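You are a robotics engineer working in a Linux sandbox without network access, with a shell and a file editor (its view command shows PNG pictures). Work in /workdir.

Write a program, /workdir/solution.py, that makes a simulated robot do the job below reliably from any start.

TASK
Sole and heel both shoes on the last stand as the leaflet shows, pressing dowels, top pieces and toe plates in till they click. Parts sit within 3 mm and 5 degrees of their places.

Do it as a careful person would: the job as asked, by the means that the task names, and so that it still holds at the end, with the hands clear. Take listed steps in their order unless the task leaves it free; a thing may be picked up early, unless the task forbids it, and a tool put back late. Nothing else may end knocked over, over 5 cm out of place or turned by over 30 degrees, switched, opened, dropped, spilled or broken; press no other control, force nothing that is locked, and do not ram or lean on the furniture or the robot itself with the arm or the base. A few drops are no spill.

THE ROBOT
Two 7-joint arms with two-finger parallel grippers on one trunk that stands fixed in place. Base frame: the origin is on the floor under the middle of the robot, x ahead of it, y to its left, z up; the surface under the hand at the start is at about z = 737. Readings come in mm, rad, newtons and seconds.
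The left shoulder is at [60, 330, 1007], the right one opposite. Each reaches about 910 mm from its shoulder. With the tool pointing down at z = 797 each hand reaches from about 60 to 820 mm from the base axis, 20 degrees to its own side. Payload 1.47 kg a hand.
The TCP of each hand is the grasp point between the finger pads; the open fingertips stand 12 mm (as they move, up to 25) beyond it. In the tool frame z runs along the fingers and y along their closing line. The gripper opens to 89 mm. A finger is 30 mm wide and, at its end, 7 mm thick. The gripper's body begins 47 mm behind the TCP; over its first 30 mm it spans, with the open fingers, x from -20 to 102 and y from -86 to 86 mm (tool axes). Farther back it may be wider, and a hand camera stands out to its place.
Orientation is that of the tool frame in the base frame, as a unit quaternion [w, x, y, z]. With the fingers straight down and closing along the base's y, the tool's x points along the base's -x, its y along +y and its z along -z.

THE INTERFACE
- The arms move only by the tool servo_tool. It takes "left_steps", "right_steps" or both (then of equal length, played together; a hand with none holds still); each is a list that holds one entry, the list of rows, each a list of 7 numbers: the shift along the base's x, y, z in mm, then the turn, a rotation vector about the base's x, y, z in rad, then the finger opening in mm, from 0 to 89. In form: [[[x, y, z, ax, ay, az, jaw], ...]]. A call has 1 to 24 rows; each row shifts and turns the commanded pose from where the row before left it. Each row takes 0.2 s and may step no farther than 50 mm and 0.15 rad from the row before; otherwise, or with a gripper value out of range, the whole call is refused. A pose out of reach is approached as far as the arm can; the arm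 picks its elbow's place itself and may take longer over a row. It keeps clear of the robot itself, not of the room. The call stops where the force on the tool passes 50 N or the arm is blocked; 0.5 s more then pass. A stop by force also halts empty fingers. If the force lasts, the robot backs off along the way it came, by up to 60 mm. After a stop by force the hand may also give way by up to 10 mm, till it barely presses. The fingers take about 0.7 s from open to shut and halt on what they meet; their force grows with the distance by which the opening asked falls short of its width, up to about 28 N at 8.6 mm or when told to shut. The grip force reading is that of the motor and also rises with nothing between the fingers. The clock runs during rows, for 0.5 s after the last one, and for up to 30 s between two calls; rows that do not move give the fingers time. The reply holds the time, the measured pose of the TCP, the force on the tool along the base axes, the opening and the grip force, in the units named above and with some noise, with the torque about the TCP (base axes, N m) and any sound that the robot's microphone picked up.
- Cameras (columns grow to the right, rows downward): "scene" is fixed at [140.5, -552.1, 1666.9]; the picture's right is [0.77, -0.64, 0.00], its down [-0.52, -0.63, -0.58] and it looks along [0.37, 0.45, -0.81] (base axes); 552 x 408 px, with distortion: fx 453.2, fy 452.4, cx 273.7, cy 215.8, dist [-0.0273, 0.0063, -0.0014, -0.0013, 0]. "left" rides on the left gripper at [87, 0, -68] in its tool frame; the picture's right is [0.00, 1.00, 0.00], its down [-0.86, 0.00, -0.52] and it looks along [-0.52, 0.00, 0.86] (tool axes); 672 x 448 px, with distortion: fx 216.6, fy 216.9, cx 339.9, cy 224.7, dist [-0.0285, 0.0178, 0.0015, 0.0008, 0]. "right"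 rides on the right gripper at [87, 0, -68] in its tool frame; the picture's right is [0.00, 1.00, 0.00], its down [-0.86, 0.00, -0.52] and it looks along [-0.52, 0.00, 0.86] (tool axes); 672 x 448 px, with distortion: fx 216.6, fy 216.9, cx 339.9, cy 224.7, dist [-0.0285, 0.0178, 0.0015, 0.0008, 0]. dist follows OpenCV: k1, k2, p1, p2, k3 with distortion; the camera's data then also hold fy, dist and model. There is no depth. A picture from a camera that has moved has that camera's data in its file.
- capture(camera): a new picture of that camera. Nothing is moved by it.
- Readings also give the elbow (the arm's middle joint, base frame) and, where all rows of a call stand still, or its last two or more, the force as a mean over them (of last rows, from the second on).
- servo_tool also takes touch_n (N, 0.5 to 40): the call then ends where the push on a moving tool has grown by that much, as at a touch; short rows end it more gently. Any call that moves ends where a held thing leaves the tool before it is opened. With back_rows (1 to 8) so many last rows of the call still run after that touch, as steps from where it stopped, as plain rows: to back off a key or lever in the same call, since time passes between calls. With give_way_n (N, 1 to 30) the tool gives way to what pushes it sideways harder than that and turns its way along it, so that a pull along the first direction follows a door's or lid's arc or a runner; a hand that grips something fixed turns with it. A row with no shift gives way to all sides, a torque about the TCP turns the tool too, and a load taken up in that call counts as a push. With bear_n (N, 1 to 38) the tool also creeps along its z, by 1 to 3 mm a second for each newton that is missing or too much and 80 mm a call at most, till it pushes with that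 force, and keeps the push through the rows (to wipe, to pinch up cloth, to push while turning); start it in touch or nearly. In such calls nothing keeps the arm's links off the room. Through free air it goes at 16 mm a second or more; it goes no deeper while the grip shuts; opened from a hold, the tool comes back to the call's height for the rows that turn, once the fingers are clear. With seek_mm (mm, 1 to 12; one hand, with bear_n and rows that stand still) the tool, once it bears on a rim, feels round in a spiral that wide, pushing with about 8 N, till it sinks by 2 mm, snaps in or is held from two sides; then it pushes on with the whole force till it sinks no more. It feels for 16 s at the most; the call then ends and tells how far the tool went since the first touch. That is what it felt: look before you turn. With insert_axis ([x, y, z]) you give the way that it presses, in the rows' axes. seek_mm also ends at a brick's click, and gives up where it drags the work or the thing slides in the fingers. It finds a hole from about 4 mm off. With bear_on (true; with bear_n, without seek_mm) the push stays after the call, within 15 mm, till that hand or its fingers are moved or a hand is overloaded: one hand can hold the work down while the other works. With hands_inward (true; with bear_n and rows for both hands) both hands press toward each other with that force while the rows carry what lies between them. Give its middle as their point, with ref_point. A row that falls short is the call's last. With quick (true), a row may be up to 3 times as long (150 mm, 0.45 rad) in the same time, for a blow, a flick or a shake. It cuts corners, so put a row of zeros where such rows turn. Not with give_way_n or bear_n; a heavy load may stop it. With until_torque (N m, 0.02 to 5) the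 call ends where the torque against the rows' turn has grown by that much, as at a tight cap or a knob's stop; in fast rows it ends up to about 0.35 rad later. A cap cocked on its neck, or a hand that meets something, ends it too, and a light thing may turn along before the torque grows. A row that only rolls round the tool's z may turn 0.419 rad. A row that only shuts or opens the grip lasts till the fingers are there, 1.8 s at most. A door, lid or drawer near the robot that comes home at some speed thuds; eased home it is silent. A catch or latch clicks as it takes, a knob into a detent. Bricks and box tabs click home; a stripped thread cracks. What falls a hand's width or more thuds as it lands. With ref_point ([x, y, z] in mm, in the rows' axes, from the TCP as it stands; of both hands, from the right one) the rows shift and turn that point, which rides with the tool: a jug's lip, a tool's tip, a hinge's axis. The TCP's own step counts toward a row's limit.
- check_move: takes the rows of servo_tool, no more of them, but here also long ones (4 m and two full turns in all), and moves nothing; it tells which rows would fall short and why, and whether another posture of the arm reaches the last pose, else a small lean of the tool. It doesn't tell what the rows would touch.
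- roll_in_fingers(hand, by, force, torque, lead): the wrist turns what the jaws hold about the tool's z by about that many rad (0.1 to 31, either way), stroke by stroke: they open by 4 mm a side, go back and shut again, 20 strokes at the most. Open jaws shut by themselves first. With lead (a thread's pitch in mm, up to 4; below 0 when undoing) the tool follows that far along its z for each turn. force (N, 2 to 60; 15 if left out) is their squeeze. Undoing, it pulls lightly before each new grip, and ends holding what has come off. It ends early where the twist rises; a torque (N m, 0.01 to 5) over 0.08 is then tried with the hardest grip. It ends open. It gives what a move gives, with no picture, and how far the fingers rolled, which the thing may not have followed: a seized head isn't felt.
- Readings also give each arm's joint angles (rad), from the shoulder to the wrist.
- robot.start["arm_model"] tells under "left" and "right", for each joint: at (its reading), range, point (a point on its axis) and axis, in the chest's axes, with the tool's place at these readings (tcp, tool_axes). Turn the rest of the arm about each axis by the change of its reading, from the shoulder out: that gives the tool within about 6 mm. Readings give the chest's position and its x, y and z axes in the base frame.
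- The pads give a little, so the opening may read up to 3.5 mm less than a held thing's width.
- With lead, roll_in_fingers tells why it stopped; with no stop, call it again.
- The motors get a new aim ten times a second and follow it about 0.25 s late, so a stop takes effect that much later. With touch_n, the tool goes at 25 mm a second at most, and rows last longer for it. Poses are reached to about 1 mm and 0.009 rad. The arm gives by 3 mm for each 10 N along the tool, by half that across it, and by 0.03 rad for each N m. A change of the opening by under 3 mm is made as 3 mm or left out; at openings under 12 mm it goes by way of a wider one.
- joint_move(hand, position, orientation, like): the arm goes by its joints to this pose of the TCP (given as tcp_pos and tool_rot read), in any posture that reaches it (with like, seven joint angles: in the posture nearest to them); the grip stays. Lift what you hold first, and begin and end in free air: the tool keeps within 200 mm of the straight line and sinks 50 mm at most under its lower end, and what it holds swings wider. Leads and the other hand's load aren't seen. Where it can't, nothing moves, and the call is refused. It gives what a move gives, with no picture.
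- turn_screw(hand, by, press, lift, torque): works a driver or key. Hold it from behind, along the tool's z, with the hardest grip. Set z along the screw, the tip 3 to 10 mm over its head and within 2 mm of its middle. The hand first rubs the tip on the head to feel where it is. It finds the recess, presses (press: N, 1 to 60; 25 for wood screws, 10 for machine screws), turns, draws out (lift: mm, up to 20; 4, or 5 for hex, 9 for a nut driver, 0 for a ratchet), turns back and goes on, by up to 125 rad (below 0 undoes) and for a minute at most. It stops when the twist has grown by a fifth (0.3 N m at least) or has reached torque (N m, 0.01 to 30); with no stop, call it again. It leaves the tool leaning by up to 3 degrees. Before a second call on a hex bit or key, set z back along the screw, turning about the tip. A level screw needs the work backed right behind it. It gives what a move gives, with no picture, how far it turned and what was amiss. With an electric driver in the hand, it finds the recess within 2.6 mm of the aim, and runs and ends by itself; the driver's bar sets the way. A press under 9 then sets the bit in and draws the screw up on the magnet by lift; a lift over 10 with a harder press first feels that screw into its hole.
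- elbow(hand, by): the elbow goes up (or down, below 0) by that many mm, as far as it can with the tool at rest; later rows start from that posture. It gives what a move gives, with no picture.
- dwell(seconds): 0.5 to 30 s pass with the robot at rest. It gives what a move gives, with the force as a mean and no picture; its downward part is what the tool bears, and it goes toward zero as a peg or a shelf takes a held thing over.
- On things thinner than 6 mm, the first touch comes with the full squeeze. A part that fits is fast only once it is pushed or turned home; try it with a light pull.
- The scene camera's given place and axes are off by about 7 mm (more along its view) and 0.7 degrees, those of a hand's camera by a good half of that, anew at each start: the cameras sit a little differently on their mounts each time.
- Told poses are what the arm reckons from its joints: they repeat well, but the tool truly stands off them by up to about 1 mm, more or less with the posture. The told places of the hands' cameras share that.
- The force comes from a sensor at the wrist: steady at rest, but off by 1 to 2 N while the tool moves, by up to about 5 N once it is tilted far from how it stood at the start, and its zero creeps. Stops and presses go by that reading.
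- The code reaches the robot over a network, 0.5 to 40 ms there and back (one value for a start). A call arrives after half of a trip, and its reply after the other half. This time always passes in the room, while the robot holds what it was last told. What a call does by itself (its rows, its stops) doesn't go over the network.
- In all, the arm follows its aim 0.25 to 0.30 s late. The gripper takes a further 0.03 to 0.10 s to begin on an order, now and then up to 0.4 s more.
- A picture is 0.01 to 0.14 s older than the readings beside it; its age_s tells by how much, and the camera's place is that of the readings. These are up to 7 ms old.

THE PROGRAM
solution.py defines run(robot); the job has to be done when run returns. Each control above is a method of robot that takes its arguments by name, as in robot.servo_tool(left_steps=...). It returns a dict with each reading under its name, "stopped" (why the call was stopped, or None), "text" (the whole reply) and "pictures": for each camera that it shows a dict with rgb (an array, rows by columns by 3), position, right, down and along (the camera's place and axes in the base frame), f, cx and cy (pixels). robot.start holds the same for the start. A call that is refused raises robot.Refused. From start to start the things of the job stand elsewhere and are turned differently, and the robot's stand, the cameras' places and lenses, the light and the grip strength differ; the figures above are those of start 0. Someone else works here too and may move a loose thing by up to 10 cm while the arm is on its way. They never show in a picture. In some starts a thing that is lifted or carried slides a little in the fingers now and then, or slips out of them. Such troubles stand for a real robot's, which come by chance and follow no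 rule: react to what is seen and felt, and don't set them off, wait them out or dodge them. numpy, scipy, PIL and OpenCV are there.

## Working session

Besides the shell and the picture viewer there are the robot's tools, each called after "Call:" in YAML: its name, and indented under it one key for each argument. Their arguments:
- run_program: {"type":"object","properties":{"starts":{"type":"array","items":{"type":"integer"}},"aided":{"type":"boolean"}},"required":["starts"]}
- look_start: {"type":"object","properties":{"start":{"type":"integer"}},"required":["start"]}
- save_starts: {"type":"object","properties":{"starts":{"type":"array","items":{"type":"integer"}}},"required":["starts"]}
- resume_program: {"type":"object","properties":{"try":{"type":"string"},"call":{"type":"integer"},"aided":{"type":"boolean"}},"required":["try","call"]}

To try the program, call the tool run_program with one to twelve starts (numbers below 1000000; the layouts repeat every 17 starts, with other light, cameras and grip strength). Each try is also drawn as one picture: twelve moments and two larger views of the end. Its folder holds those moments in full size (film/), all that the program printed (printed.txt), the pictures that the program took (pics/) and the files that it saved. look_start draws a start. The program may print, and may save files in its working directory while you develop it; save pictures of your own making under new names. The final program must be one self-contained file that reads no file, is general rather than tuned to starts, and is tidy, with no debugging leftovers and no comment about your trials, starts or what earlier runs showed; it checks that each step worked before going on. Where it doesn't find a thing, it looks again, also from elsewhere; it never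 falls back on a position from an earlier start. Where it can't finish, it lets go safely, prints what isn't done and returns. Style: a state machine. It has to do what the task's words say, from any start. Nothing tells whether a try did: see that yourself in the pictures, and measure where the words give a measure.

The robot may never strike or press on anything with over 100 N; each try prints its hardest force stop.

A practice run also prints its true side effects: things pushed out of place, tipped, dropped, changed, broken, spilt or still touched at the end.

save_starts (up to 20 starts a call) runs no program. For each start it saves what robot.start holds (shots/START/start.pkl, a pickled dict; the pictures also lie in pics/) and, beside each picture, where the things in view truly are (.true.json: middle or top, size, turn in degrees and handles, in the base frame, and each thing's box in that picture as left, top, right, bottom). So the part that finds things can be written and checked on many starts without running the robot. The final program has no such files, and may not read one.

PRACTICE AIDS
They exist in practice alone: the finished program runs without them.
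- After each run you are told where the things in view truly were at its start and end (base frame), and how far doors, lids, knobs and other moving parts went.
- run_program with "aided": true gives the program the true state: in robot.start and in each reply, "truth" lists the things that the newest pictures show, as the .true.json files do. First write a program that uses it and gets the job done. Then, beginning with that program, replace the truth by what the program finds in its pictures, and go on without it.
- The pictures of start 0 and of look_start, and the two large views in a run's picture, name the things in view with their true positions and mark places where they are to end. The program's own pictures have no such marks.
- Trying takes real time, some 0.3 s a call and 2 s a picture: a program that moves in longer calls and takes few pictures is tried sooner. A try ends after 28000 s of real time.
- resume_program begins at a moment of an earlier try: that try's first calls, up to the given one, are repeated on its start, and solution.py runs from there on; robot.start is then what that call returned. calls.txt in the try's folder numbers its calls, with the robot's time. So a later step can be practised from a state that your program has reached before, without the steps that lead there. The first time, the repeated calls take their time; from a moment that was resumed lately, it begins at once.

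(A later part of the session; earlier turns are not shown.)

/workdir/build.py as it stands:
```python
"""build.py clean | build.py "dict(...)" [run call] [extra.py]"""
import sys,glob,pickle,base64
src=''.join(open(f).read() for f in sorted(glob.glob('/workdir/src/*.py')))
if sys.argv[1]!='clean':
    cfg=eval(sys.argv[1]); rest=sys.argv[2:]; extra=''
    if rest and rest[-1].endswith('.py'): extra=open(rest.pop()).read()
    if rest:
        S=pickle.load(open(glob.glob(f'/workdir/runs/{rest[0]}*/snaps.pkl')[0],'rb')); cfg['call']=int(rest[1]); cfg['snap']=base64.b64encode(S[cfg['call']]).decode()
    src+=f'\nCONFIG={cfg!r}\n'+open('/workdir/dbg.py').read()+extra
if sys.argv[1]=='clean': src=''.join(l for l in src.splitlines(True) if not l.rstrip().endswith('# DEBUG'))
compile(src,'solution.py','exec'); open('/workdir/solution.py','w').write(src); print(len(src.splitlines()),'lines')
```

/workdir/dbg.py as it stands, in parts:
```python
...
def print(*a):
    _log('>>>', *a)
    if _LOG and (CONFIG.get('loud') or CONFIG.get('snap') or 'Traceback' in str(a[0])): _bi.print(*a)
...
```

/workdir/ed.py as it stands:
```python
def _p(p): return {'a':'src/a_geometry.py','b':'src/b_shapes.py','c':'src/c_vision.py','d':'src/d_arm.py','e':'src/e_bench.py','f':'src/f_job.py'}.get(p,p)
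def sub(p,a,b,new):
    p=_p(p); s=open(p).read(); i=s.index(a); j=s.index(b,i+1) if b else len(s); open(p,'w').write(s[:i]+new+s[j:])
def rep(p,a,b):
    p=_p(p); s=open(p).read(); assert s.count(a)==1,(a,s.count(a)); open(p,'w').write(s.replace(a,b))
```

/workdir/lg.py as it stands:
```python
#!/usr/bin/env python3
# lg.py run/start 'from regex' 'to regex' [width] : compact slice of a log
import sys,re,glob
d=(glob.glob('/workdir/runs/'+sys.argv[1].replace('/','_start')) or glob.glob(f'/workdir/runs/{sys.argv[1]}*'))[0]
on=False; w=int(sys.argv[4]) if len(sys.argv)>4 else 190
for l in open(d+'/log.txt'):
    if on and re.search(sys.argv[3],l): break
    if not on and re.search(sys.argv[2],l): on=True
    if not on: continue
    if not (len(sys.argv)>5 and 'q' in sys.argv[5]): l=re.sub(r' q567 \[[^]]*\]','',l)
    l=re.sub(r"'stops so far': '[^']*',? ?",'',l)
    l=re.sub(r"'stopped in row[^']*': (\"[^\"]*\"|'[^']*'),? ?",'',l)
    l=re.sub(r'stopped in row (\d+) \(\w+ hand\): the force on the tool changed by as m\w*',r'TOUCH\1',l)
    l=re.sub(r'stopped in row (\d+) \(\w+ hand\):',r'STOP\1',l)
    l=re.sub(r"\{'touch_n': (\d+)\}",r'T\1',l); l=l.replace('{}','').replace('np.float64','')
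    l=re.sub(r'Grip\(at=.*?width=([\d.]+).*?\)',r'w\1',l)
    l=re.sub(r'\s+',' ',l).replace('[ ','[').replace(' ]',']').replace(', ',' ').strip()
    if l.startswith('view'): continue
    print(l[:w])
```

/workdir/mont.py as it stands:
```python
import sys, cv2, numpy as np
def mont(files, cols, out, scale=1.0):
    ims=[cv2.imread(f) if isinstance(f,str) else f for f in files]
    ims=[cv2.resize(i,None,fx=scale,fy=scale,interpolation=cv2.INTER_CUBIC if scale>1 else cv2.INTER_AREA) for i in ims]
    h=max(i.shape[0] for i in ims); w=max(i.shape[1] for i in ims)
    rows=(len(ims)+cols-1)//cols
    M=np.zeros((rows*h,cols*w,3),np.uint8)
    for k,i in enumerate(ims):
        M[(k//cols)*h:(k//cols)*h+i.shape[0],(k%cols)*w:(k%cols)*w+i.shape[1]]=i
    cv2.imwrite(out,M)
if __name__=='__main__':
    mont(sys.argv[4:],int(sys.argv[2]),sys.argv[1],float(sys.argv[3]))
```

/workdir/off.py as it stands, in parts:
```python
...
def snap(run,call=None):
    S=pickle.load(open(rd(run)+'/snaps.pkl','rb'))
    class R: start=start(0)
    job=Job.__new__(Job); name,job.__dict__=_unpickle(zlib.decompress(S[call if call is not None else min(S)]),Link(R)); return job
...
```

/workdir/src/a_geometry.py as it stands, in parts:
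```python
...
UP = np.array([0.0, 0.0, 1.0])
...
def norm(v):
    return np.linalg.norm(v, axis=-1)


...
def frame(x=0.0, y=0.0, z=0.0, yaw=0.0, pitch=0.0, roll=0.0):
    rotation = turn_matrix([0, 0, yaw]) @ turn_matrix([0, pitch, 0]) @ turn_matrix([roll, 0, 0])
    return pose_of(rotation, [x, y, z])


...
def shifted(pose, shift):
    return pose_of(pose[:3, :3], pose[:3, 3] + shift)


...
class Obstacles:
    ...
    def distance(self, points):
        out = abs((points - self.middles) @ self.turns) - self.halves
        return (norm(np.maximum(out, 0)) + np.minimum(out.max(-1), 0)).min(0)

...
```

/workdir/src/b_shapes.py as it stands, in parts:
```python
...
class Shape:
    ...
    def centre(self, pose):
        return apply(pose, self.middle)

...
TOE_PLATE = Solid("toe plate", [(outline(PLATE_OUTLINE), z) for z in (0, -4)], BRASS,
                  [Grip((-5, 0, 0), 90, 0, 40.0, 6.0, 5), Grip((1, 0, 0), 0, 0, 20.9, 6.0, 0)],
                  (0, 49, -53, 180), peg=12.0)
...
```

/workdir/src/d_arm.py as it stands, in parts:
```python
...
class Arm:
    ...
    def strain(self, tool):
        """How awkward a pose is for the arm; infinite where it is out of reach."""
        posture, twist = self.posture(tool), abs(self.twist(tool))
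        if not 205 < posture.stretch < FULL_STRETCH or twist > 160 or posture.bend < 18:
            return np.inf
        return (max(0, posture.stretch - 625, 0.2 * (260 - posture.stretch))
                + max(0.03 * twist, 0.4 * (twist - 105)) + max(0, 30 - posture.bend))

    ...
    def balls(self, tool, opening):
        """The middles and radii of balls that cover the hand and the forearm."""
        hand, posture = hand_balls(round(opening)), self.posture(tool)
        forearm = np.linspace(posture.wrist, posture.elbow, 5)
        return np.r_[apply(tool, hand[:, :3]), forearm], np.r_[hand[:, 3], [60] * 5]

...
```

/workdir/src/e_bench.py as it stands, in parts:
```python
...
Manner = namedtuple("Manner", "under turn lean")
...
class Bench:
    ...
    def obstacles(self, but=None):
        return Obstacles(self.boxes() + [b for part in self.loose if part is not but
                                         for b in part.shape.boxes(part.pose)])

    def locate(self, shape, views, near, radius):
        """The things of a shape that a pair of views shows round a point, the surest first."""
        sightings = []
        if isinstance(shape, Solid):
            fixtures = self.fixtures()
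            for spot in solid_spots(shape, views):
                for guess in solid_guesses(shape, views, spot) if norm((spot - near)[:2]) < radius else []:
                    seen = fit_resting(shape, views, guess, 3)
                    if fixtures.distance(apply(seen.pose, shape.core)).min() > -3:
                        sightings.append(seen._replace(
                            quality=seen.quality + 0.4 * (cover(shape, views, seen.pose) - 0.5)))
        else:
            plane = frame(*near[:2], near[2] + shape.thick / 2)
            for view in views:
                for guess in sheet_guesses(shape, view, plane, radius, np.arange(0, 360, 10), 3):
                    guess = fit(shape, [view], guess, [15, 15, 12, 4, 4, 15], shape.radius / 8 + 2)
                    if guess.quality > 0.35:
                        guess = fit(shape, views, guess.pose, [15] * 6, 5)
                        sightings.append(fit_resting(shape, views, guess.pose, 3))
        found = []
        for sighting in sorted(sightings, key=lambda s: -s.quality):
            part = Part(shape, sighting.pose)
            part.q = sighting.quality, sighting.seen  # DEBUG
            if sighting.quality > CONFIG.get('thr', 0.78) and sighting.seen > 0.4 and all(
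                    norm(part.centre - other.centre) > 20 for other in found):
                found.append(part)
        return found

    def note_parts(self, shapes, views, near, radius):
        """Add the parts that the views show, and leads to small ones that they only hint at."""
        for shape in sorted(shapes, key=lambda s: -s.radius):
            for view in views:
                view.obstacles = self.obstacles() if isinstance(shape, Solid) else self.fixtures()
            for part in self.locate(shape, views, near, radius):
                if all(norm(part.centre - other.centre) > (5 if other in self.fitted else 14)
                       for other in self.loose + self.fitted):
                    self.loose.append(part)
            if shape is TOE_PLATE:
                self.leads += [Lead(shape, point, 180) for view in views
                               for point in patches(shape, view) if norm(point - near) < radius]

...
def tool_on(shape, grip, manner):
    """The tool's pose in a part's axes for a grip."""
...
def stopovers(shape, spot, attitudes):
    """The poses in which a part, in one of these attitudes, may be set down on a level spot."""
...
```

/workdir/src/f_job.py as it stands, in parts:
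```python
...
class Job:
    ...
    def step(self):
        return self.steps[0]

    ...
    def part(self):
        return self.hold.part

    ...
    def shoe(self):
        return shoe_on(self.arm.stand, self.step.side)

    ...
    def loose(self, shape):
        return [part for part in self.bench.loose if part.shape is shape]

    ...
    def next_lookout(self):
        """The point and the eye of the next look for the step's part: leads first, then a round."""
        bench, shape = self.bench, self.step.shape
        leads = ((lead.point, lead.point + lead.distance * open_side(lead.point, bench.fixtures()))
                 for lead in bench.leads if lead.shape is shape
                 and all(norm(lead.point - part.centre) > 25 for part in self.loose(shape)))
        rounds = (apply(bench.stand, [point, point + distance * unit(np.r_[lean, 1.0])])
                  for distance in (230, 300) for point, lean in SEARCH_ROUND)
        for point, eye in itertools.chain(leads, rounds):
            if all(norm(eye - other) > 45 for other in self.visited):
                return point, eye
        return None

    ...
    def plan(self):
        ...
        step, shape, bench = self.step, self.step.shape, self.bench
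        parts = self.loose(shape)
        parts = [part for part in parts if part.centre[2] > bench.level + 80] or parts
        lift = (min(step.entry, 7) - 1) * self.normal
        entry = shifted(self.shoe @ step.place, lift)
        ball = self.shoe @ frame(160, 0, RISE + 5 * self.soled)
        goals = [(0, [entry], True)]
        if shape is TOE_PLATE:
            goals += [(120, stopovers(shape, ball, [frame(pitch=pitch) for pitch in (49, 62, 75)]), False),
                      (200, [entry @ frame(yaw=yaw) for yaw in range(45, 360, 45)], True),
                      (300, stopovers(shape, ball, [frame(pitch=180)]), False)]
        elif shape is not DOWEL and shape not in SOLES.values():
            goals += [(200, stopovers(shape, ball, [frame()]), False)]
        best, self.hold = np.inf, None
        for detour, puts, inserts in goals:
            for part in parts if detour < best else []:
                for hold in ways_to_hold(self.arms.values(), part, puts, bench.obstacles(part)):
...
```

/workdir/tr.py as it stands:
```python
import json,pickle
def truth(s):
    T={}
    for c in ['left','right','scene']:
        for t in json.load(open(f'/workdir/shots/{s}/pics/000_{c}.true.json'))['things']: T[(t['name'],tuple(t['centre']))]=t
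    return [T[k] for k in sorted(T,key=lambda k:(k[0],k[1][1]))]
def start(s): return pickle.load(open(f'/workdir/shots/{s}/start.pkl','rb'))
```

```bash
cd /workdir && python3 - <<'E'
from ed import *
rep('e',"CONFIG.get('thr', 0.78)","0.78")
rep('e','''                if all(norm(part.centre - other.centre) > (5 if other in self.fitted else 14)
                       for other in self.loose + self.fitted):
''','''                if all(norm(part.centre - other.centre) > (5 if other in stacked else 14)
                       for other in self.loose + self.fitted):
''')
rep('e','''        for shape in sorted(shapes, key=lambda s: -s.radius):
''','''        stacked = [part for part in self.fitted if part.shape is not TOE_PLATE]
        for shape in sorted(shapes, key=lambda s: -s.radius):
''')
rep('f','''                 and all(norm(lead.point - part.centre) > 25 for part in self.loose(shape)))
''','''                 and all(norm(lead.point - part.centre) > 25 for part in known))
''')
rep('f','''        bench, shape = self.bench, self.step.shape
        leads = (''','''        bench, shape = self.bench, self.step.shape
        known = [part for part in bench.loose + bench.fitted if part.shape is shape]
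        leads = (''')
rep('f','''(120, stopovers(shape, ball, [frame(pitch=pitch) for pitch in (49, 62, 75)]), False)''','''(120, stopovers(shape, ball @ frame(z=8), [frame(pitch=p) for p in (49, 62, 75)]), False)''')
E
python3 build.py "dict()"
```

```text
1774 lines
```

Call:
run_program:
  starts: [0,1,2,3,4,5,6,7]

```text
start 0: the program ran to its end; ended at 568 s after 293 calls; force stops 1, the hardest at 50 N; side effects: none; picture: runs/020_start0/film.png
truly, at the start (base frame, mm): steel shank middle [380.0, -387.0, 757.0], turned -3.0 degrees; cork filler middle [451.0, -328.0, 757.0], turned -3.0 degrees; leather sole middle [459.0, -141.0, 765.0], turned -3.0 degrees; dark heel lift middle [352.0, -235.0, 758.0], turned -3.0 degrees; pale heel lift middle [552.0, -246.0, 758.0], turned -3.0 degrees; dark heel lift middle [452.0, -241.0, 758.0], turned -3.0 degrees; steel shank middle [492.0, 453.0, 757.0], turned -5.0 degrees; cork filler middle [554.0, 384.0, 757.0], turned -5.0 degrees; leather sole middle [708.0, 156.0, 757.0], turned 176.0 degrees; dark heel lift middle [442.0, 307.0, 758.0], turned -5.0 degrees; pale heel lift middle [641.0, 288.0, 758.0], turned -5.0 degrees; dark heel lift middle [542.0, 298.0, 758.0], turned -5.0 degrees; heel dowel middle [472.0, -390.0, 766.0], turned -3.0 degrees; heel dowel middle [517.0, -393.0, 766.0], turned -3.0 degrees; rubber top piece middle [347.0, -323.0, 760.0], turned -3.0 degrees; toe plate middle [605.0, -420.0, 742.0], turned -34.0 degrees
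truly, at the end (base frame, mm): steel shank middle [479.0, -25.0, 866.0], turned -4.0 degrees; cork filler middle [555.0, -31.0, 874.0], turned -4.0 degrees; leather sole middle [459.0, -141.0, 765.0], turned -3.0 degrees; dark heel lift middle [353.0, -235.0, 758.0], turned -3.0 degrees; pale heel lift middle [552.0, -246.0, 758.0], turned -3.0 degrees; dark heel lift middle [452.0, -241.0, 758.0], turned -3.0 degrees; leather sole middle [503.0, 93.0, 871.0], turned -5.0 degrees; dark heel lift middle [442.0, 307.0, 758.0], turned -5.0 degrees; pale heel lift middle [641.0, 288.0, 758.0], turned -5.0 degrees; dark heel lift middle [542.0, 298.0, 758.0], turned -5.0 degrees; heel dowel middle [394.0, -18.0, 869.0], turned 57.0 degrees; heel dowel middle [423.0, -21.0, 868.0], turned 0.0 degrees; rubber top piece middle [347.0, -323.0, 760.0], turned -3.0 degrees; toe plate middle [605.0, -420.0, 742.0], turned -34.0 degrees; heel dowel middle [431.0, 99.0, 868.0], turned -17.0 degrees; heel dowel middle [402.0, 101.0, 868.0], turned -50.0 degrees

start 1: the program ran to its end; ended at 560 s after 292 calls; force stops 1, the hardest at 53 N; side effects: none; picture: runs/020_start1/film.png
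truly, at the start (base frame, mm): steel shank middle [345.0, -327.0, 763.0], turned 2.0 degrees; cork filler middle [410.0, -261.0, 763.0], turned 2.0 degrees; leather sole middle [402.0, -75.0, 771.0], turned 2.0 degrees; dark heel lift middle [304.0, -178.0, 764.0], turned 2.0 degrees; pale heel lift middle [504.0, -172.0, 764.0], turned 2.0 degrees; dark heel lift middle [404.0, -175.0, 764.0], turned 2.0 degrees; steel shank middle [390.0, 509.0, 763.0], turned 4.0 degrees; cork filler middle [461.0, 451.0, 763.0], turned 4.0 degrees; leather sole middle [668.0, 162.0, 749.0], turned 52.0 degrees; dark heel lift middle [364.0, 357.0, 764.0], turned 4.0 degrees; pale heel lift middle [563.0, 371.0, 764.0], turned 4.0 degrees; dark heel lift middle [464.0, 364.0, 764.0], turned 4.0 degrees; heel dowel middle [437.0, -322.0, 772.0], turned 2.0 degrees; heel dowel middle [482.0, -320.0, 772.0], turned 2.0 degrees; rubber top piece middle [307.0, -266.0, 765.0], turned 2.0 degrees; toe plate middle [361.0, -417.0, 751.0], turned -152.0 degrees
truly, at the end (base frame, mm): steel shank middle [406.0, 26.0, 872.0], turned 4.0 degrees; cork filler middle [482.0, 29.0, 880.0], turned 3.0 degrees; leather sole middle [402.0, -75.0, 771.0], turned 2.0 degrees; dark heel lift middle [304.0, -178.0, 764.0], turned 2.0 degrees; pale heel lift middle [504.0, -172.0, 764.0], turned 2.0 degrees; dark heel lift middle [404.0, -175.0, 764.0], turned 2.0 degrees; leather sole middle [416.0, 146.0, 877.0], turned 3.0 degrees; dark heel lift middle [364.0, 357.0, 764.0], turned 4.0 degrees; pale heel lift middle [563.0, 370.0, 764.0], turned 4.0 degrees; dark heel lift middle [464.0, 364.0, 764.0], turned 4.0 degrees; heel dowel middle [350.0, 24.0, 875.0], turned 104.0 degrees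; heel dowel middle [320.0, 22.0, 874.0], turned 78.0 degrees; rubber top piece middle [307.0, -266.0, 765.0], turned 2.0 degrees; toe plate middle [361.0, -417.0, 751.0], turned -152.0 degrees; heel dowel middle [314.0, 141.0, 875.0], turned -43.0 degrees; heel dowel middle [344.0, 143.0, 875.0], turned -16.0 degrees

start 2: the program ran to its end; ended at 1008 s after 542 calls; force stops 0; side effects: none; picture: runs/020_start2/film.png
truly, at the start (base frame, mm): steel shank middle [447.0, -523.0, 763.0], turned 8.0 degrees; cork filler middle [505.0, -451.0, 763.0], turned 8.0 degrees; leather sole middle [477.0, -266.0, 771.0], turned 8.0 degrees; dark heel lift middle [390.0, -379.0, 764.0], turned 8.0 degrees; pale heel lift middle [588.0, -351.0, 764.0], turned 8.0 degrees; dark heel lift middle [489.0, -365.0, 764.0], turned 8.0 degrees; steel shank middle [416.0, 408.0, 763.0], turned 10.0 degrees; cork filler middle [493.0, 358.0, 763.0], turned 10.0 degrees; leather sole middle [524.0, 174.0, 771.0], turned 10.0 degrees; dark heel lift middle [406.0, 254.0, 764.0], turned 10.0 degrees; pale heel lift middle [603.0, 289.0, 764.0], turned 10.0 degrees; dark heel lift middle [505.0, 272.0, 764.0], turned 10.0 degrees; heel dowel middle [538.0, -508.0, 772.0], turned 8.0 degrees; heel dowel middle [583.0, -502.0, 772.0], turned 8.0 degrees; rubber top piece middle [403.0, -466.0, 765.0], turned 8.0 degrees; toe plate middle [633.0, -524.0, 748.0], turned -65.0 degrees
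truly, at the end (base frame, mm): leather sole middle [502.0, -104.0, 877.0], turned 1.0 degrees; dark heel lift middle [414.0, -106.0, 887.0], turned 2.0 degrees; pale heel lift middle [414.0, -106.0, 881.0], turned 2.0 degrees; dark heel lift middle [414.0, -106.0, 875.0], turned 2.0 degrees; leather sole middle [498.0, 15.0, 877.0], turned 2.0 degrees; dark heel lift middle [410.0, 14.0, 887.0], turned 2.0 degrees; pale heel lift middle [410.0, 13.0, 881.0], turned 2.0 degrees; dark heel lift middle [410.0, 14.0, 875.0], turned 2.0 degrees; rubber top piece middle [413.0, -106.0, 895.0], turned 2.0 degrees; toe plate middle [610.0, -105.0, 883.0], turned 2.0 degrees; rubber top piece middle [410.0, 14.0, 895.0], turned 1.0 degrees; toe plate middle [606.0, 23.0, 883.0], turned 1.0 degrees; parts board middle [492.0, -373.0, 759.0], turned -82.0 degrees; parts board middle [505.0, 280.0, 759.0], turned -80.0 degrees; wax tin middle [382.0, -662.0, 756.0], turned -88.0 degrees

start 3: the program ran to its end; ended at 957 s after 516 calls; force stops 1, the hardest at 50 N; side effects: none; picture: runs/020_start3/film.png
truly, at the start (base frame, mm): steel shank middle [497.0, -411.0, 768.0], turned 8.0 degrees; cork filler middle [555.0, -340.0, 768.0], turned 8.0 degrees; leather sole middle [527.0, -155.0, 776.0], turned 8.0 degrees; dark heel lift middle [441.0, -268.0, 769.0], turned 8.0 degrees; pale heel lift middle [639.0, -240.0, 769.0], turned 8.0 degrees; dark heel lift middle [540.0, -254.0, 769.0], turned 8.0 degrees; steel shank middle [419.0, 462.0, 768.0], turned 20.0 degrees; cork filler middle [504.0, 426.0, 768.0], turned 20.0 degrees; leather sole middle [567.0, 250.0, 776.0], turned 20.0 degrees; dark heel lift middle [437.0,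 309.0, 769.0], turned 20.0 degrees; pale heel lift middle [625.0, 378.0, 769.0], turned 20.0 degrees; dark heel lift middle [531.0, 343.0, 769.0], turned 20.0 degrees; heel dowel middle [589.0, -397.0, 777.0], turned 8.0 degrees; heel dowel middle [633.0, -390.0, 777.0], turned 8.0 degrees; rubber top piece middle [453.0, -355.0, 770.0], turned 8.0 degrees; toe plate middle [444.0, -495.0, 756.0], turned 111.0 degrees
truly, at the end (base frame, mm): leather sole middle [511.0, -35.0, 882.0], turned 7.0 degrees; dark heel lift middle [423.0, -45.0, 892.0], turned 7.0 degrees; pale heel lift middle [423.0, -45.0, 886.0], turned 6.0 degrees; dark heel lift middle [423.0, -45.0, 880.0], turned 6.0 degrees; leather sole middle [497.0, 84.0, 882.0], turned 7.0 degrees; dark heel lift middle [409.0, 74.0, 880.0], turned 7.0 degrees; pale heel lift middle [409.0, 74.0, 886.0], turned 7.0 degrees; dark heel lift middle [409.0, 74.0, 892.0], turned 7.0 degrees; rubber top piece middle [423.0, -45.0, 900.0], turned 7.0 degrees; toe plate middle [619.0, -26.0, 888.0], turned 6.0 degrees; rubber top piece middle [409.0, 74.0, 900.0], turned 7.0 degrees; toe plate middle [604.0, 101.0, 888.0], turned 7.0 degrees; parts board middle [529.0, 351.0, 764.0], turned -70.0 degrees; parts board middle [542.0, -262.0, 764.0], turned -82.0 degrees; wax tin middle [441.0, -602.0, 761.0], turned -83.0 degrees

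start 4: the program ran to its end; ended at 28 s after 35 calls; force stops 0; side effects: none; picture: runs/020_start4/film.png
truly, at the start (base frame, mm): steel shank middle [409.0, -442.0, 750.0], turned -7.0 degrees; cork filler middle [484.0, -387.0, 750.0], turned -7.0 degrees; leather sole middle [503.0, -201.0, 758.0], turned -7.0 degrees; dark heel lift middle [391.0, -289.0, 751.0], turned -7.0 degrees; pale heel lift middle [590.0, -312.0, 751.0], turned -7.0 degrees; dark heel lift middle [490.0, -301.0, 751.0], turned -7.0 degrees; steel shank middle [511.0, 400.0, 750.0], turned -18.0 degrees; cork filler middle [556.0, 320.0, 750.0], turned -18.0 degrees; leather sole middle [497.0, 142.0, 758.0], turned -18.0 degrees; dark heel lift middle [431.0, 268.0, 751.0], turned -18.0 degrees; pale heel lift middle [621.0, 208.0, 751.0], turned -18.0 degrees; dark heel lift middle [526.0, 238.0, 751.0], turned -18.0 degrees; heel dowel middle [501.0, -451.0, 759.0], turned -7.0 degrees; heel dowel middle [546.0, -456.0, 759.0], turned -7.0 degrees; rubber top piece middle [381.0, -376.0, 752.0], turned -7.0 degrees; toe plate middle [423.0, -528.0, 738.0], turned -116.0 degrees
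truly, at the end (base frame, mm): steel shank middle [409.0, -442.0, 750.0], turned -7.0 degrees; cork filler middle [484.0, -387.0, 750.0], turned -7.0 degrees; leather sole middle [503.0, -201.0, 758.0], turned -7.0 degrees; dark heel lift middle [391.0, -289.0, 751.0], turned -7.0 degrees; pale heel lift middle [590.0, -312.0, 751.0], turned -7.0 degrees; dark heel lift middle [490.0, -301.0, 751.0], turned -7.0 degrees; steel shank middle [511.0, 400.0, 750.0], turned -18.0 degrees; cork filler middle [556.0, 320.0, 750.0], turned -18.0 degrees; leather sole middle [497.0, 142.0, 758.0], turned -18.0 degrees; dark heel lift middle [431.0, 268.0, 751.0], turned -18.0 degrees; pale heel lift middle [621.0, 208.0, 751.0], turned -18.0 degrees; dark heel lift middle [526.0, 238.0, 751.0], turned -18.0 degrees; heel dowel middle [501.0, -451.0, 759.0], turned -7.0 degrees; heel dowel middle [546.0, -456.0, 759.0], turned -7.0 degrees; rubber top piece middle [381.0, -376.0, 752.0], turned -7.0 degrees; toe plate middle [423.0, -528.0, 738.0], turned -116.0 degrees

start 5: the program ran to its end; ended at 613 s after 301 calls; force stops 3, the hardest at 56 N; side effects: none; picture: runs/020_start5/film.png
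truly, at the start (base frame, mm): steel shank middle [484.0, -445.0, 751.0], turned 5.0 degrees; cork filler middle [545.0, -377.0, 751.0], turned 5.0 degrees; leather sole middle [527.0, -190.0, 759.0], turned 5.0 degrees; dark heel lift middle [435.0, -299.0, 752.0], turned 5.0 degrees; pale heel lift middle [634.0, -281.0, 752.0], turned 5.0 degrees; dark heel lift middle [534.0, -290.0, 752.0], turned 5.0 degrees; steel shank middle [564.0, 448.0, 751.0], turned -10.0 degrees; cork filler middle [619.0, 374.0, 751.0], turned -10.0 degrees; leather sole middle [749.0, 155.0, 752.0], turned -179.0 degrees; dark heel lift middle [502.0, 307.0, 752.0], turned -10.0 degrees; pale heel lift middle [699.0, 271.0, 752.0], turned -10.0 degrees; dark heel lift middle [600.0, 289.0, 752.0], turned -10.0 degrees; heel dowel middle [576.0, -435.0, 760.0], turned 5.0 degrees; heel dowel middle [621.0, -431.0, 760.0], turned 5.0 degrees; rubber top piece middle [442.0, -387.0, 754.0], turned 5.0 degrees; toe plate middle [543.0, -504.0, 739.0], turned 148.0 degrees
truly, at the end (base frame, mm): steel shank middle [541.0, -80.0, 861.0], turned 0.0 degrees; cork filler middle [617.0, -79.0, 868.0], turned -1.0 degrees; leather sole middle [527.0, -190.0, 759.0], turned 5.0 degrees; dark heel lift middle [435.0, -299.0, 752.0], turned 5.0 degrees; pale heel lift middle [634.0, -281.0, 752.0], turned 5.0 degrees; dark heel lift middle [534.0, -290.0, 752.0], turned 5.0 degrees; leather sole middle [557.0, 41.0, 866.0], turned 0.0 degrees; dark heel lift middle [502.0, 307.0, 752.0], turned -10.0 degrees; pale heel lift middle [699.0, 271.0, 752.0], turned -10.0 degrees; dark heel lift middle [600.0, 289.0, 752.0], turned -10.0 degrees; heel dowel middle [485.0, -79.0, 862.0],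 turned 16.0 degrees; heel dowel middle [456.0, -78.0, 863.0], turned 39.0 degrees; rubber top piece middle [442.0, -387.0, 754.0], turned 5.0 degrees; toe plate middle [543.0, -504.0, 739.0], turned 148.0 degrees; heel dowel middle [485.0, 41.0, 862.0], turned -15.0 degrees; heel dowel middle [456.0, 41.0, 862.0], turned -47.0 degrees

start 6: the program ran to its end; ended at 3465 s after 1433 calls; force stops 0; side effects: shoe dowel1 left on the floor; picture: runs/020_start6/film.png
truly, at the start (base frame, mm): steel shank middle [598.0, -314.0, 758.0], turned 1.0 degrees; cork filler middle [664.0, -249.0, 758.0], turned 1.0 degrees; leather sole middle [657.0, -62.0, 766.0], turned 1.0 degrees; dark heel lift middle [558.0, -165.0, 759.0], turned 1.0 degrees; pale heel lift middle [758.0, -160.0, 759.0], turned 1.0 degrees; dark heel lift middle [658.0, -162.0, 759.0], turned 1.0 degrees; steel shank middle [531.0, 532.0, 758.0], turned 9.0 degrees; cork filler middle [608.0, 481.0, 758.0], turned 9.0 degrees; leather sole middle [636.0, 296.0, 766.0], turned 9.0 degrees; dark heel lift middle [520.0, 379.0, 759.0], turned 9.0 degrees; pale heel lift middle [717.0, 411.0, 759.0], turned 9.0 degrees; dark heel lift middle [619.0, 395.0, 759.0], turned 9.0 degrees; heel dowel middle [690.0, -310.0, 767.0], turned 1.0 degrees; heel dowel middle [735.0, -309.0, 767.0], turned 1.0 degrees; rubber top piece middle [560.0, -253.0, 760.0], turned 1.0 degrees; toe plate middle [818.0, 100.0, 746.0], turned 81.0 degrees
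truly, at the end (base frame, mm): steel shank middle [636.0, 55.0, 867.0], turned 5.0 degrees; cork filler middle [712.0, 62.0, 875.0], turned 5.0 degrees; leather sole middle [657.0, -62.0, 766.0], turned 1.0 degrees; dark heel lift middle [558.0, -165.0, 759.0], turned 1.0 degrees; pale heel lift middle [758.0, -160.0, 759.0], turned 1.0 degrees; dark heel lift middle [658.0, -162.0, 759.0], turned 1.0 degrees; steel shank middle [625.0, 174.0, 867.0], turned 5.0 degrees; cork filler middle [700.0, 181.0, 875.0], turned 4.0 degrees; leather sole middle [636.0, 296.0, 766.0], turned 9.0 degrees; dark heel lift middle [520.0, 379.0, 759.0], turned 9.0 degrees; pale heel lift middle [717.0, 411.0, 759.0], turned 9.0 degrees; dark heel lift middle [619.0, 395.0, 759.0], turned 9.0 degrees; heel dowel middle [550.0, 46.0, 869.0], turned 33.0 degrees; rubber top piece middle [560.0, -253.0, 760.0], turned 1.0 degrees; toe plate middle [818.0, 100.0, 746.0], turned 81.0 degrees; heel dowel middle [579.0, 49.0, 869.0], turned -9.0 degrees

start 7: the program ran to its end; ended at 486 s after 261 calls; force stops 1, the hardest at 51 N; side effects: none; picture: runs/020_start7/film.png
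truly, at the start (base frame, mm): steel shank middle [382.0, -426.0, 757.0], turned 0.0 degrees; cork filler middle [449.0, -363.0, 757.0], turned 0.0 degrees; leather sole middle [446.0, -176.0, 765.0], turned 0.0 degrees; dark heel lift middle [346.0, -276.0, 758.0], turned 0.0 degrees; pale heel lift middle [546.0, -275.0, 758.0], turned 0.0 degrees; dark heel lift middle [446.0, -276.0, 758.0], turned 0.0 degrees; steel shank middle [454.0, 428.0, 757.0], turned -4.0 degrees; cork filler middle [517.0, 361.0, 757.0], turned -4.0 degrees; leather sole middle [502.0, 174.0, 765.0], turned -4.0 degrees; dark heel lift middle [408.0, 281.0, 758.0], turned -4.0 degrees; pale heel lift middle [607.0, 268.0, 758.0], turned -4.0 degrees; dark heel lift middle [508.0, 274.0, 758.0], turned -4.0 degrees; heel dowel middle [475.0, -424.0, 766.0], turned 0.0 degrees; heel dowel middle [520.0, -423.0, 766.0], turned 0.0 degrees; rubber top piece middle [346.0, -364.0, 760.0], turned 0.0 degrees; toe plate middle [608.0, -221.0, 745.0], turned 23.0 degrees
truly, at the end (base frame, mm): steel shank middle [445.0, -48.0, 867.0], turned 3.0 degrees; cork filler middle [521.0, -45.0, 874.0], turned 3.0 degrees; leather sole middle [446.0, -176.0, 765.0], turned 0.0 degrees; dark heel lift middle [346.0, -276.0, 758.0], turned 0.0 degrees; pale heel lift middle [546.0, -275.0, 758.0], turned 0.0 degrees; dark heel lift middle [446.0, -276.0, 758.0], turned 0.0 degrees; steel shank middle [440.0, 72.0, 867.0], turned 2.0 degrees; leather sole middle [502.0, 174.0, 765.0], turned -4.0 degrees; dark heel lift middle [408.0, 281.0, 758.0], turned -4.0 degrees; pale heel lift middle [607.0, 268.0, 758.0], turned -4.0 degrees; dark heel lift middle [508.0, 274.0, 758.0], turned -4.0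 degrees; heel dowel middle [359.0, -51.0, 869.0], turned 39.0 degrees; heel dowel middle [389.0, -50.0, 869.0], turned 17.0 degrees; rubber top piece middle [346.0, -364.0, 760.0], turned 0.0 degrees; toe plate middle [608.0, -221.0, 745.0], turned 23.0 degrees; heel dowel middle [353.0, 68.0, 868.0], turned -42.0 degrees
```

```bash
cd /workdir; ./sm.py 020 330
```

```text
# 020_start0 L0 calls 293 pics 64 real 481 steps 9
  6 dowel L #176: | seek 9.5 | sh 4.1 | held push 0 38 -10.7 | before 5.2 | pressed 1 38 -0.2
  7 dowel L #208: | seek 8.6 | sh 2.8 | held push 0 38 -11.7 | before 4.0 | pressed 1 38 -2.1
  9 sole R #253: | Setback: there is no way to take the sole | SEARCH | Setback: there is no way to take the sole | SEARCH | Setback: there is no way to take the sole | SEARCH | Setback: there is no way to take the sole | SEARCH | Setback: there is no way to take the sole | SEARCH | Setback: there is no way to take the sole | SEARCH
# 020_start1 L1 calls 292 pics 64 real 489 steps 9
  1 shank L #58: | slid [-0.1 -0.0 -1.5] [0.1 -0.4 -0.6] | sh 3.1 | seen 0.96 [-1.4 -0.1 -1.3] [0.0 -0.1 0.3] | before 0.0
  4 dowel R #129: | seek 9.0 | sh 2.9 | held push 0 38 -11.1 | before 5.3 | pressed 1 38 -0.1
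  9 sole R #253: | Setback: there is no way to take the sole | SEARCH | Setback: there is no way to take the sole | SEARCH | Setback: there is no way to take the sole | SEARCH | Setback: there is no way to take the sole | SEARCH | Setback: there is no way to take the sole | SEARCH | Setback: there is no way to take the sole | SEARCH
# 020_start2 L2 calls 542 pics 98 real 892 steps 20
  0 shank R #0: | SEARCHx2 | sh 4.7 | seen 0.95 [-1.2 -0.1 -0.7] [0.0 -0.0 -0.6] | before 0.2
  2 cork filler L #96: | slid [0.0 -1.2 -0.6] [-0.6 0.3 0.3] | sh 4.7 | seen 0.83 [0.0 0.2 -0.8] [-0.0 -0.1 -0.0] | before -0.8
  18 toe plate R #481: | HOLD r 133 40.0 (0, 0, -32) | sh 2.9 | seen 0.97 [0.3 0.2 2.3] [-0.0 0.0 -0.2] | before 2.1 | pressed 1 38 0.5
# 020_start3 L3 calls 516 pics 92 real 877 steps 20
  1 shank L #57: | slid [-1.1 -0.1 -0.4] [0.1 0.6 -0.7] | sh 3.9 | seen 0.89 [-1.4 -0.8 -1.3] [-0.0 -0.0 -0.2] | before -0.0
  3 cork filler R #104: | slid [0.0 0.1 -1.1] [0.7 0.6 -0.3] | sh 4.1 | seen 0.93 [0.4 -1.8 -0.9] [-0.1 -0. -0.1] | before -0.9
  8 sole L #234: | slid [-0.2 0.5 -0.6] [0.2 0.2 0.1] | sh 0.1 | seen 0.93 [0.3 0.0 0.1] [0.0 0.1 -0.0] | before 0.5
  13 pale lift R #342: | slid [0.2 -0.7 -3.2] [5.4 -0.7 1.7] | seek 16.3 | sh -0.5 | seen 0.95 [-1.3 1.1 0.7] [-0.1 0.0 -1.7] | before 0.3
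  18 toe plate R #460: | slid [-0.1 -0.5 -0.3] [-0.1 0.2 -0.0] | sh 2.1 | seen 0.94 [0.1 0.0 3.4] [-0.0 -0.0 -0.7] | before 1.6 | pressed 1 38 0.4
  19 toe plate L #490: | HOLD l 101 20.9 (0, 180, 32) | sh 1.8 | seen 0.93 [0.1 0.4 1.6] [-0.0 0.1 1.0] | before 1.3 | pressed 1 26 0.0
# 020_start4 L4 calls 35 pics 2 real 23 steps 0
  0 shank R #0: | Setback: the arm does not get there | Setback: the arm does not get there | Setback: the arm does not get there | Setback: the arm does not get there | Setback: the arm does not get there | Setback: the arm does not get there | Setback: the arm does not get there | Setback: the arm does not get there | Setback: the
# 020_start5 L5 calls 301 pics 67 real 528 steps 9
  1 shank L #58: | Setback: the shank is not where it was | SEARCH | sh 4.3 | seen 0.96 [-1.4 -0.2 -1.2] [0.0 -0.0 -0.5] | before -0.7
  5 dowel R #149: | seek 8.7 | sh 2.6 | held push 0 38 -12.1 | before 3.9 | pressed 1 38 -1.0
  6 dowel L #176: | seek 9.7 | sh 6.7 | held push 0 38 -11.1 | before 4.8 | pressed 1 38 -0.7
  7 dowel L #208: | seek 9.3 | sh 3.4 | held push 0 38 -11.8 | before 4.2 | pressed 1 38 -1.9
  8 sole L #238: | HOLD l 99 54.5 (0, 180, -32) | sh 0.8 | seen 0.93 [0.2 0.3 0.0] [-0.0 -0.1 0.2] | before 0.2
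  9 sole R #261: | Setback: there is no way to take the sole | SEARCH | Setback: there is no way to take the sole | SEARCH | Setback: there is no way to take the sole | SEARCH | Setback: there is no way to take the sole | SEARCH | Setback: there is no way to take the sole | SEARCH | Setback: there is no way to take the sole | SEARCH
# 020_start6 L6 calls 1433 pics 477 real 2333 steps 6
  1 shank L #60: | slid [-0.6 -0.1 -0.3] [0.0 1.1 -0.8] | sh 4.2 | seen 0.96 [-0.8 0.0 -0.5] [0.0 -0.0 -0.3] | before -0.2
  3 cork filler R #103: | HOLD r 122 52.0 (0, 0, -16) | sh 4.0 | seen 0.84 [1.1 -0.1 0.1] [0.1 0.0 -1.7] | before -1.2
  5 dowel R #146: | seek 9.9 | sh 3.8 | held push 0 38 -12.1 | before 3.7 | pressed 0 45 -26.5 | Setback: the dowel does not go home | SEARCHx2 | THUD | SEARCHx11 | HOLD l 115 8.0 (0, 0, 32) | Setback: the dowel is not where it was | SEARCHx15 | HOLD l 115 8.0 (0, 180, 32) | Setback: the dowel is not where it was | SEARCHx23 | HOLD 
  6 dowel L #478: | Setback: the dowel is not where it was | SEARCHx17 | HOLD l 116 8.0 (0, 180, 32) | Setback: the dowel is not where it was | SEARCHx17 | HOLD l 140 8.0 (0, 180, 32) | Setback: the dowel is not where it was | SEARCHx17 | HOLD r 143 8.0 (0, 0, 32) | Setback: the dowel is not where it was | SEARCHx17 | HOLD r 143 8.0
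# 020_start7 L7 calls 261 pics 60 real 414 steps 8
  0 shank R #0: | slid [0.1 -0.0 -0.6] [0.1 0.9 -0.6] | sh 3.3 | seen 0.96 [-1.4 -0.3 -1.1] [0.0 -0.0 0.2] | before -0.4
  1 shank L #55: | slid [-0.8 -0.0 -0.6] [0.0 1.4 -0.5] | sh 3.7 | seen 0.96 [-0.5 -0.3 -0.7] [0.0 0.0 -0.7] | before 0.4
  2 cork filler L #74: | slid [0.0 0.1 -1.5] [-0.8 0.0 -0.0] | sh 3.9 | seen 0.93 [0.3 0.2 -0.6] [-0.2 -0.1 -0.0] | before -0.1
  6 dowel L #170: | seek 8.8 | sh 3.0 | held push 0 38 -10.8 | before 4.6 | pressed 1 38 -0.1
  8 sole L #223: | Setback: there is no way to take the sole | SEARCH | Setback: there is no way to take the sole | SEARCH | Setback: there is no way to take the sole | SEARCH | Setback: there is no way to take the sole | SEARCH | Setback: there is no way to take the sole | SEARCH | Setback: there is no way to take the sole | SEARCH
```

```bash
cd /workdir && ./lg.py 020/4 'find_stand' 'zzz' 260 q | head -14; echo; ./lg.py 020/6 '== insert \[5\]' 'THUD|== plan' 230 q | head -40
```

```text
== find_stand [0] shank right call 0 real 0
fit shoes v[1] q0.95 s1.00 [403.44 -28.81 853.78] yaw 1.7 tilt 0.4 d [1.68 -0.85 -6.08] [-0.32 0.19 1.67]
fit shoes v[1] q0.35 s1.00 [404.45 89.26 841.76] yaw 3.4 tilt 1.2 d [13.1 2.68 -15.67] [-0.33 -1.2 -2.56]
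fit shoes v[2] q0.95 s0.86 [405.6 -30.21 850.47] yaw 1.4 tilt 0.2 d [3.83 7.97 -8.99] [-0.24 -0.04 -4.6]
fit shoes v[2] q0.32 s0.96 [408.06 -153.62 853.77] yaw 1.4 tilt 1.0 d [-4.34 5.77 -7.03] [0.64 0.77 -4.58]
== calibrate [0] shank right call 2 real 3
#3 t3 r 24 [-78.75 32.5 -30.69] j89 -> [430.8 -354.6 1043.6] F [-0.1 0.0 0.0] o 88.7 g 0.2 q567 [-76. 156. -175.] {'right hand out of reach approached as far as the arm can': "row 10 (row 10: the arm would meet the robot's body; short by 4.0 mm and 0.122 rad)"
#4 t4 r 17 [-60.9 24.7 -24.32] j89 -> [430.6 -354.8 1043.8] F [0.0 0.0 0.0] o 88.7 g 0.1 q567 [-76. 156. -175.] {'right hand out of reach approached as far as the arm can': "row 1 (row 1: the arm would meet the robot's body; short by 4.0 mm and 0.122 rad)"}
#5 t5 r 17 [-60.7 24.9 -24.52] j89 -> [430.6 -354.8 1043.8] F [-0.1 0.0 0.0] o 88.7 g 0.1 q567 [-76. 156. -175.] {'right hand out of reach approached as far as the arm can': "row 1 (row 1: the arm would meet the robot's body; short by 4.0 mm and 0.122 rad)"}
>>> Setback: the arm does not get there
== recover [0] shank right call 5 real 5
== find [0] shank right call 5 real 5
== calibrate [0] shank right call 5 real 5
#6 t5 r 17 [-60.7 24.9 -24.52] j89 -> [430.6 -354.8 1043.8] F [-0.2 0.1 -0.1] o 88.7 g 0.1 q567 [-76. 156. -175.] {'right hand out of reach approached as far as the arm can': "row 1 (row 1: the arm would meet the robot's body; short by 4.0 mm and 0.122 rad)"}

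== insert [5] dowel right call 156 real 269
#157 t310 r 4 [0.1 -0.39 -12.39] j0 T6 -> [579.3 48.9 914.9] F [0.2 0.2 0.4] o 8.0 g 27.7 q567 [12. 70. 24.]
#158 t313 r 8 [0. 0. -7.5] j0 T4 -> [579.6 48.8 910.6] F [0.8 0.0 0.6] o 8.0 g 27.6 q567 [12. 70. 24.] TOUCH8
#159 t314 r 8 [-0.23 -0.26 -14.23] j0 T8 -> [580.4 48.7 909.3] F [0.8 0.2 0.6] o 8.0 g 27.9 q567 [13. 69. 24.] TOUCH6
#160 t316 r 7 [-1.03 -0.16 -12.93] j0 T8 -> [580.1 49.0 909.3] F [1.0 0.1 0.7] o 8.0 g 28.3 q567 [12. 69. 24.] TOUCH5
>>> seek 9.9
#161 t333 r 3 [0. 0. 0.] j0 {'bear_n': 10 'seek_mm': 5} -> [582.6 48.9 903.2] F [1.6 1.5 5.1] o 7.5 g 28.2 q567 [12. 68. 24.] {'the right tool went since the first touch': [2.8 0.1 -6.1]}
#162 t336 r 10 [0. 0. 0.] j0 {'bear_n': 1 'give_way_n': 1} -> [582.7 48.9 903.2] F [0.4 0.4 0.6] o 7.5 g 28.2 q567 [12. 69. 24.]
>>> short dowel 3.8
#163 t338 r 10 [0. 0. 0.] j0 {'bear_n': 14 'give_way_n': 1} -> [582.6 48.9 903.0] F [0.0 0.6 14.0] o 7.5 g 27.6 q567 [12. 69. 24.]
#164 t341 r 10 [0. 0. 0.] j0 {'bear_n': 26 'give_way_n': 1} -> [583.4 49.1 894.3] F [-0.6 -1.3 24.7] o 7.5 g 28.2 q567 [12. 67. 24.]
#165 t343 r 10 [0. 0. 0.] j0 {'bear_n': 38 'give_way_n': 1} -> [583.6 49.1 887.3] F [0.9 0.2 37.0] o 7.5 g 28.2 q567 [12. 67. 24.]
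>>> held push 0 38 -12.1
== release [5] dowel right call 165 real 296
#166 t346 r 4 [0. 0. 0.] j21 -> [583.5 49.2 887.6] F [0.6 0.1 0.2] o 20.5 g 0.1 q567 [12. 67. 24.]
#167 t347 r 3 [0. 0. 54.8] j21 -> [576.0 44.2 909.4] F [0.5 0.5 0.3] o 20.5 g 0.0 q567 [11. 72. 25.]
== press [5] dowel right call 167 real 298
#168 t349 r 5 [3.32 4.27 19.33] j0 -> [579.4 48.3 928.3] F [0.7 0.1 0.2] o 8.0 g 27.5 q567 [11. 72. 25.]
#169 t351 r 10 [-0.06 0.13 -19.66] j0 T4 -> [579.4 48.6 918.4] F [0.7 0.5 1.0] o 7.5 g 28.4 q567 [11. 71. 25.] TOUCH8
>>> before 3.7
#170 t354 r 10 [0. 0. 0.] j0 {'bear_n': 14 'give_way_n': 1} -> [581.8 49.2 917.8] F [0.3 -0.6 14.4] o 7.5 g 27.4 q567 [11. 69. 25.]
#171 t356 r 10 [0. 0. 0.] j0 {'bear_n': 26 'give_way_n': 1} -> [590.5 50.1 906.7] F [5.2 1.0 21.9] o 7.5 g 27.9 q567 [10. 66. 25.]
#172 t359 r 10 [0. 0. 0.] j0 {'bear_n': 38 'give_way_n': 1} -> [589.4 48.7 887.9] F [-1.8 -1.5 36.9] o 7.5 g 27.9 q567 [10. 66. 25.]
#173 t360 r 5 [-0.9 -0.75 -2.55] j0 -> [589.4 48.6 887.9] F [-2.2 -1.1 40.2] o 7.5 g 28.3 q567 [10. 65. 25.]
#174 t362 r 5 [-1.1 -0.55 -2.4] j0 -> [589.2 48.4 888.2] F [-0.5 0.3 1.5] o 7.5 g 28.2 q567 [10. 65. 25.] STOP5 the arm was blocked (hand on something {'stops so far': 1 }
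>>> pressed 0 45 -26.5
#175 t364 r 2 [0. 0. 41.] j0 -> [590.2 48.7 929.1] F [0.5 0.5 -0.1] o 7.5 g 27.9 q567 [9. 71. 26.] {'stops so far': 1}
>>> Setback: the dowel does not go home
== recover [5] dowel right call 175 real 310
== find [5] dowel right call 175 real 310
== search [5] dowel right call 175 real 310
#176 t369 r 24 [-220.4 -378.8 98.93] j0 -> [368.6 -330.4 1027.0] F [0.4 0.4 0.3] o 7.5 g 27.7 q567 [-15. 79. 15.] {'stops so far': 1}
#177 t370 r 1 [0. 0. 0.] j0 -> [368.7 -330.0 1026.8] F [0.2 0.3 0.4] o 7.5 g 27.5 q567 [-15. 79. 15.] {'stops so far': 1}
#178 t371 r elbow {'hand': 'right' 'by': 12.525439246013548} -> [368.9 -330.5 1026.9] F [0.3 -0.1 0.1] o 7.5 g 28.2 q567 [-9. 77. 9.] {'stops so far': 1}
#179 t376 l 19 [182. -253. -74.93] j89 -> [551.7 76.4 953.3] F [0.2 0.0 -0.2] o 88.8 g 0.0 q567 [4. 34. -41.] {'stops so far': 1}
#181 t378 l 11 [-9.63 -13.64 -0.06] j89 -> [540.9 62.8 953.2] F [0.2 0.1 0.0] o 88.8 g 0.1 q567 [2. 32. 33.] {'stops so far': 1}
locate dowel v[37 38] 0.3s
== find [5] dowel right call 182 real 321
== search [5] dowel right call 182 real 321
#183 t383 l 19 [-171.1 267.1 74.83] j89 -> [370.1 329.7 1028.5] F [0.3 0.4 -0.2] o 88.8 g 0.1 q567 [-15. 79. 16.] {'stops so far': 1}Exception ignored on flushing sys.stdout:
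BrokenPipeError: [Errno 32] Broken pipe
```

```bash
cd /workdir && cat > t18.py <<'E'
from off import *
def why(run,call):
    job=snap(run,call); b=job.bench; st=job.step; sh=st.shape
    put=shifted(job.shoe@st.place,(min(st.entry,7)-1)*job.normal)
    for part in job.loose(sh):
        print(run,sh.name,ps(part.pose),part.centre[2]-b.level); O=b.obstacles(part)
        for arm in job.arms.values():
          for g in sh.grips:
            for turn in (0,180):
              out=[]
              for lean in (0,16,-16,32,-32):
                t=tool_on(sh,g,Manner(False,turn,lean)); s=''
                for p in (part.pose,put):
                    T=shifted(p@t,2.5*UP); c=[]
                    for o in (min(g.width+13,89),g.width):
                        m,r=arm.balls(T,o); d=O.distance(m)-r; c.append((d.min(),d.argmin()))
                    c=min(c); s+=f' {arm.strain(p@t):.0f}/{c[0]:.1f}#{c[1]}'
                out.append(f'{lean}:{s}')
              print(arm.side[0],g.width,turn,' | '.join(out))
if __name__=='__main__': why(sys.argv[1],int(sys.argv[2]))
E
python3 t18.py 020/0 253;  python3 t18.py 020/7 223
```

```text
(no output)
```

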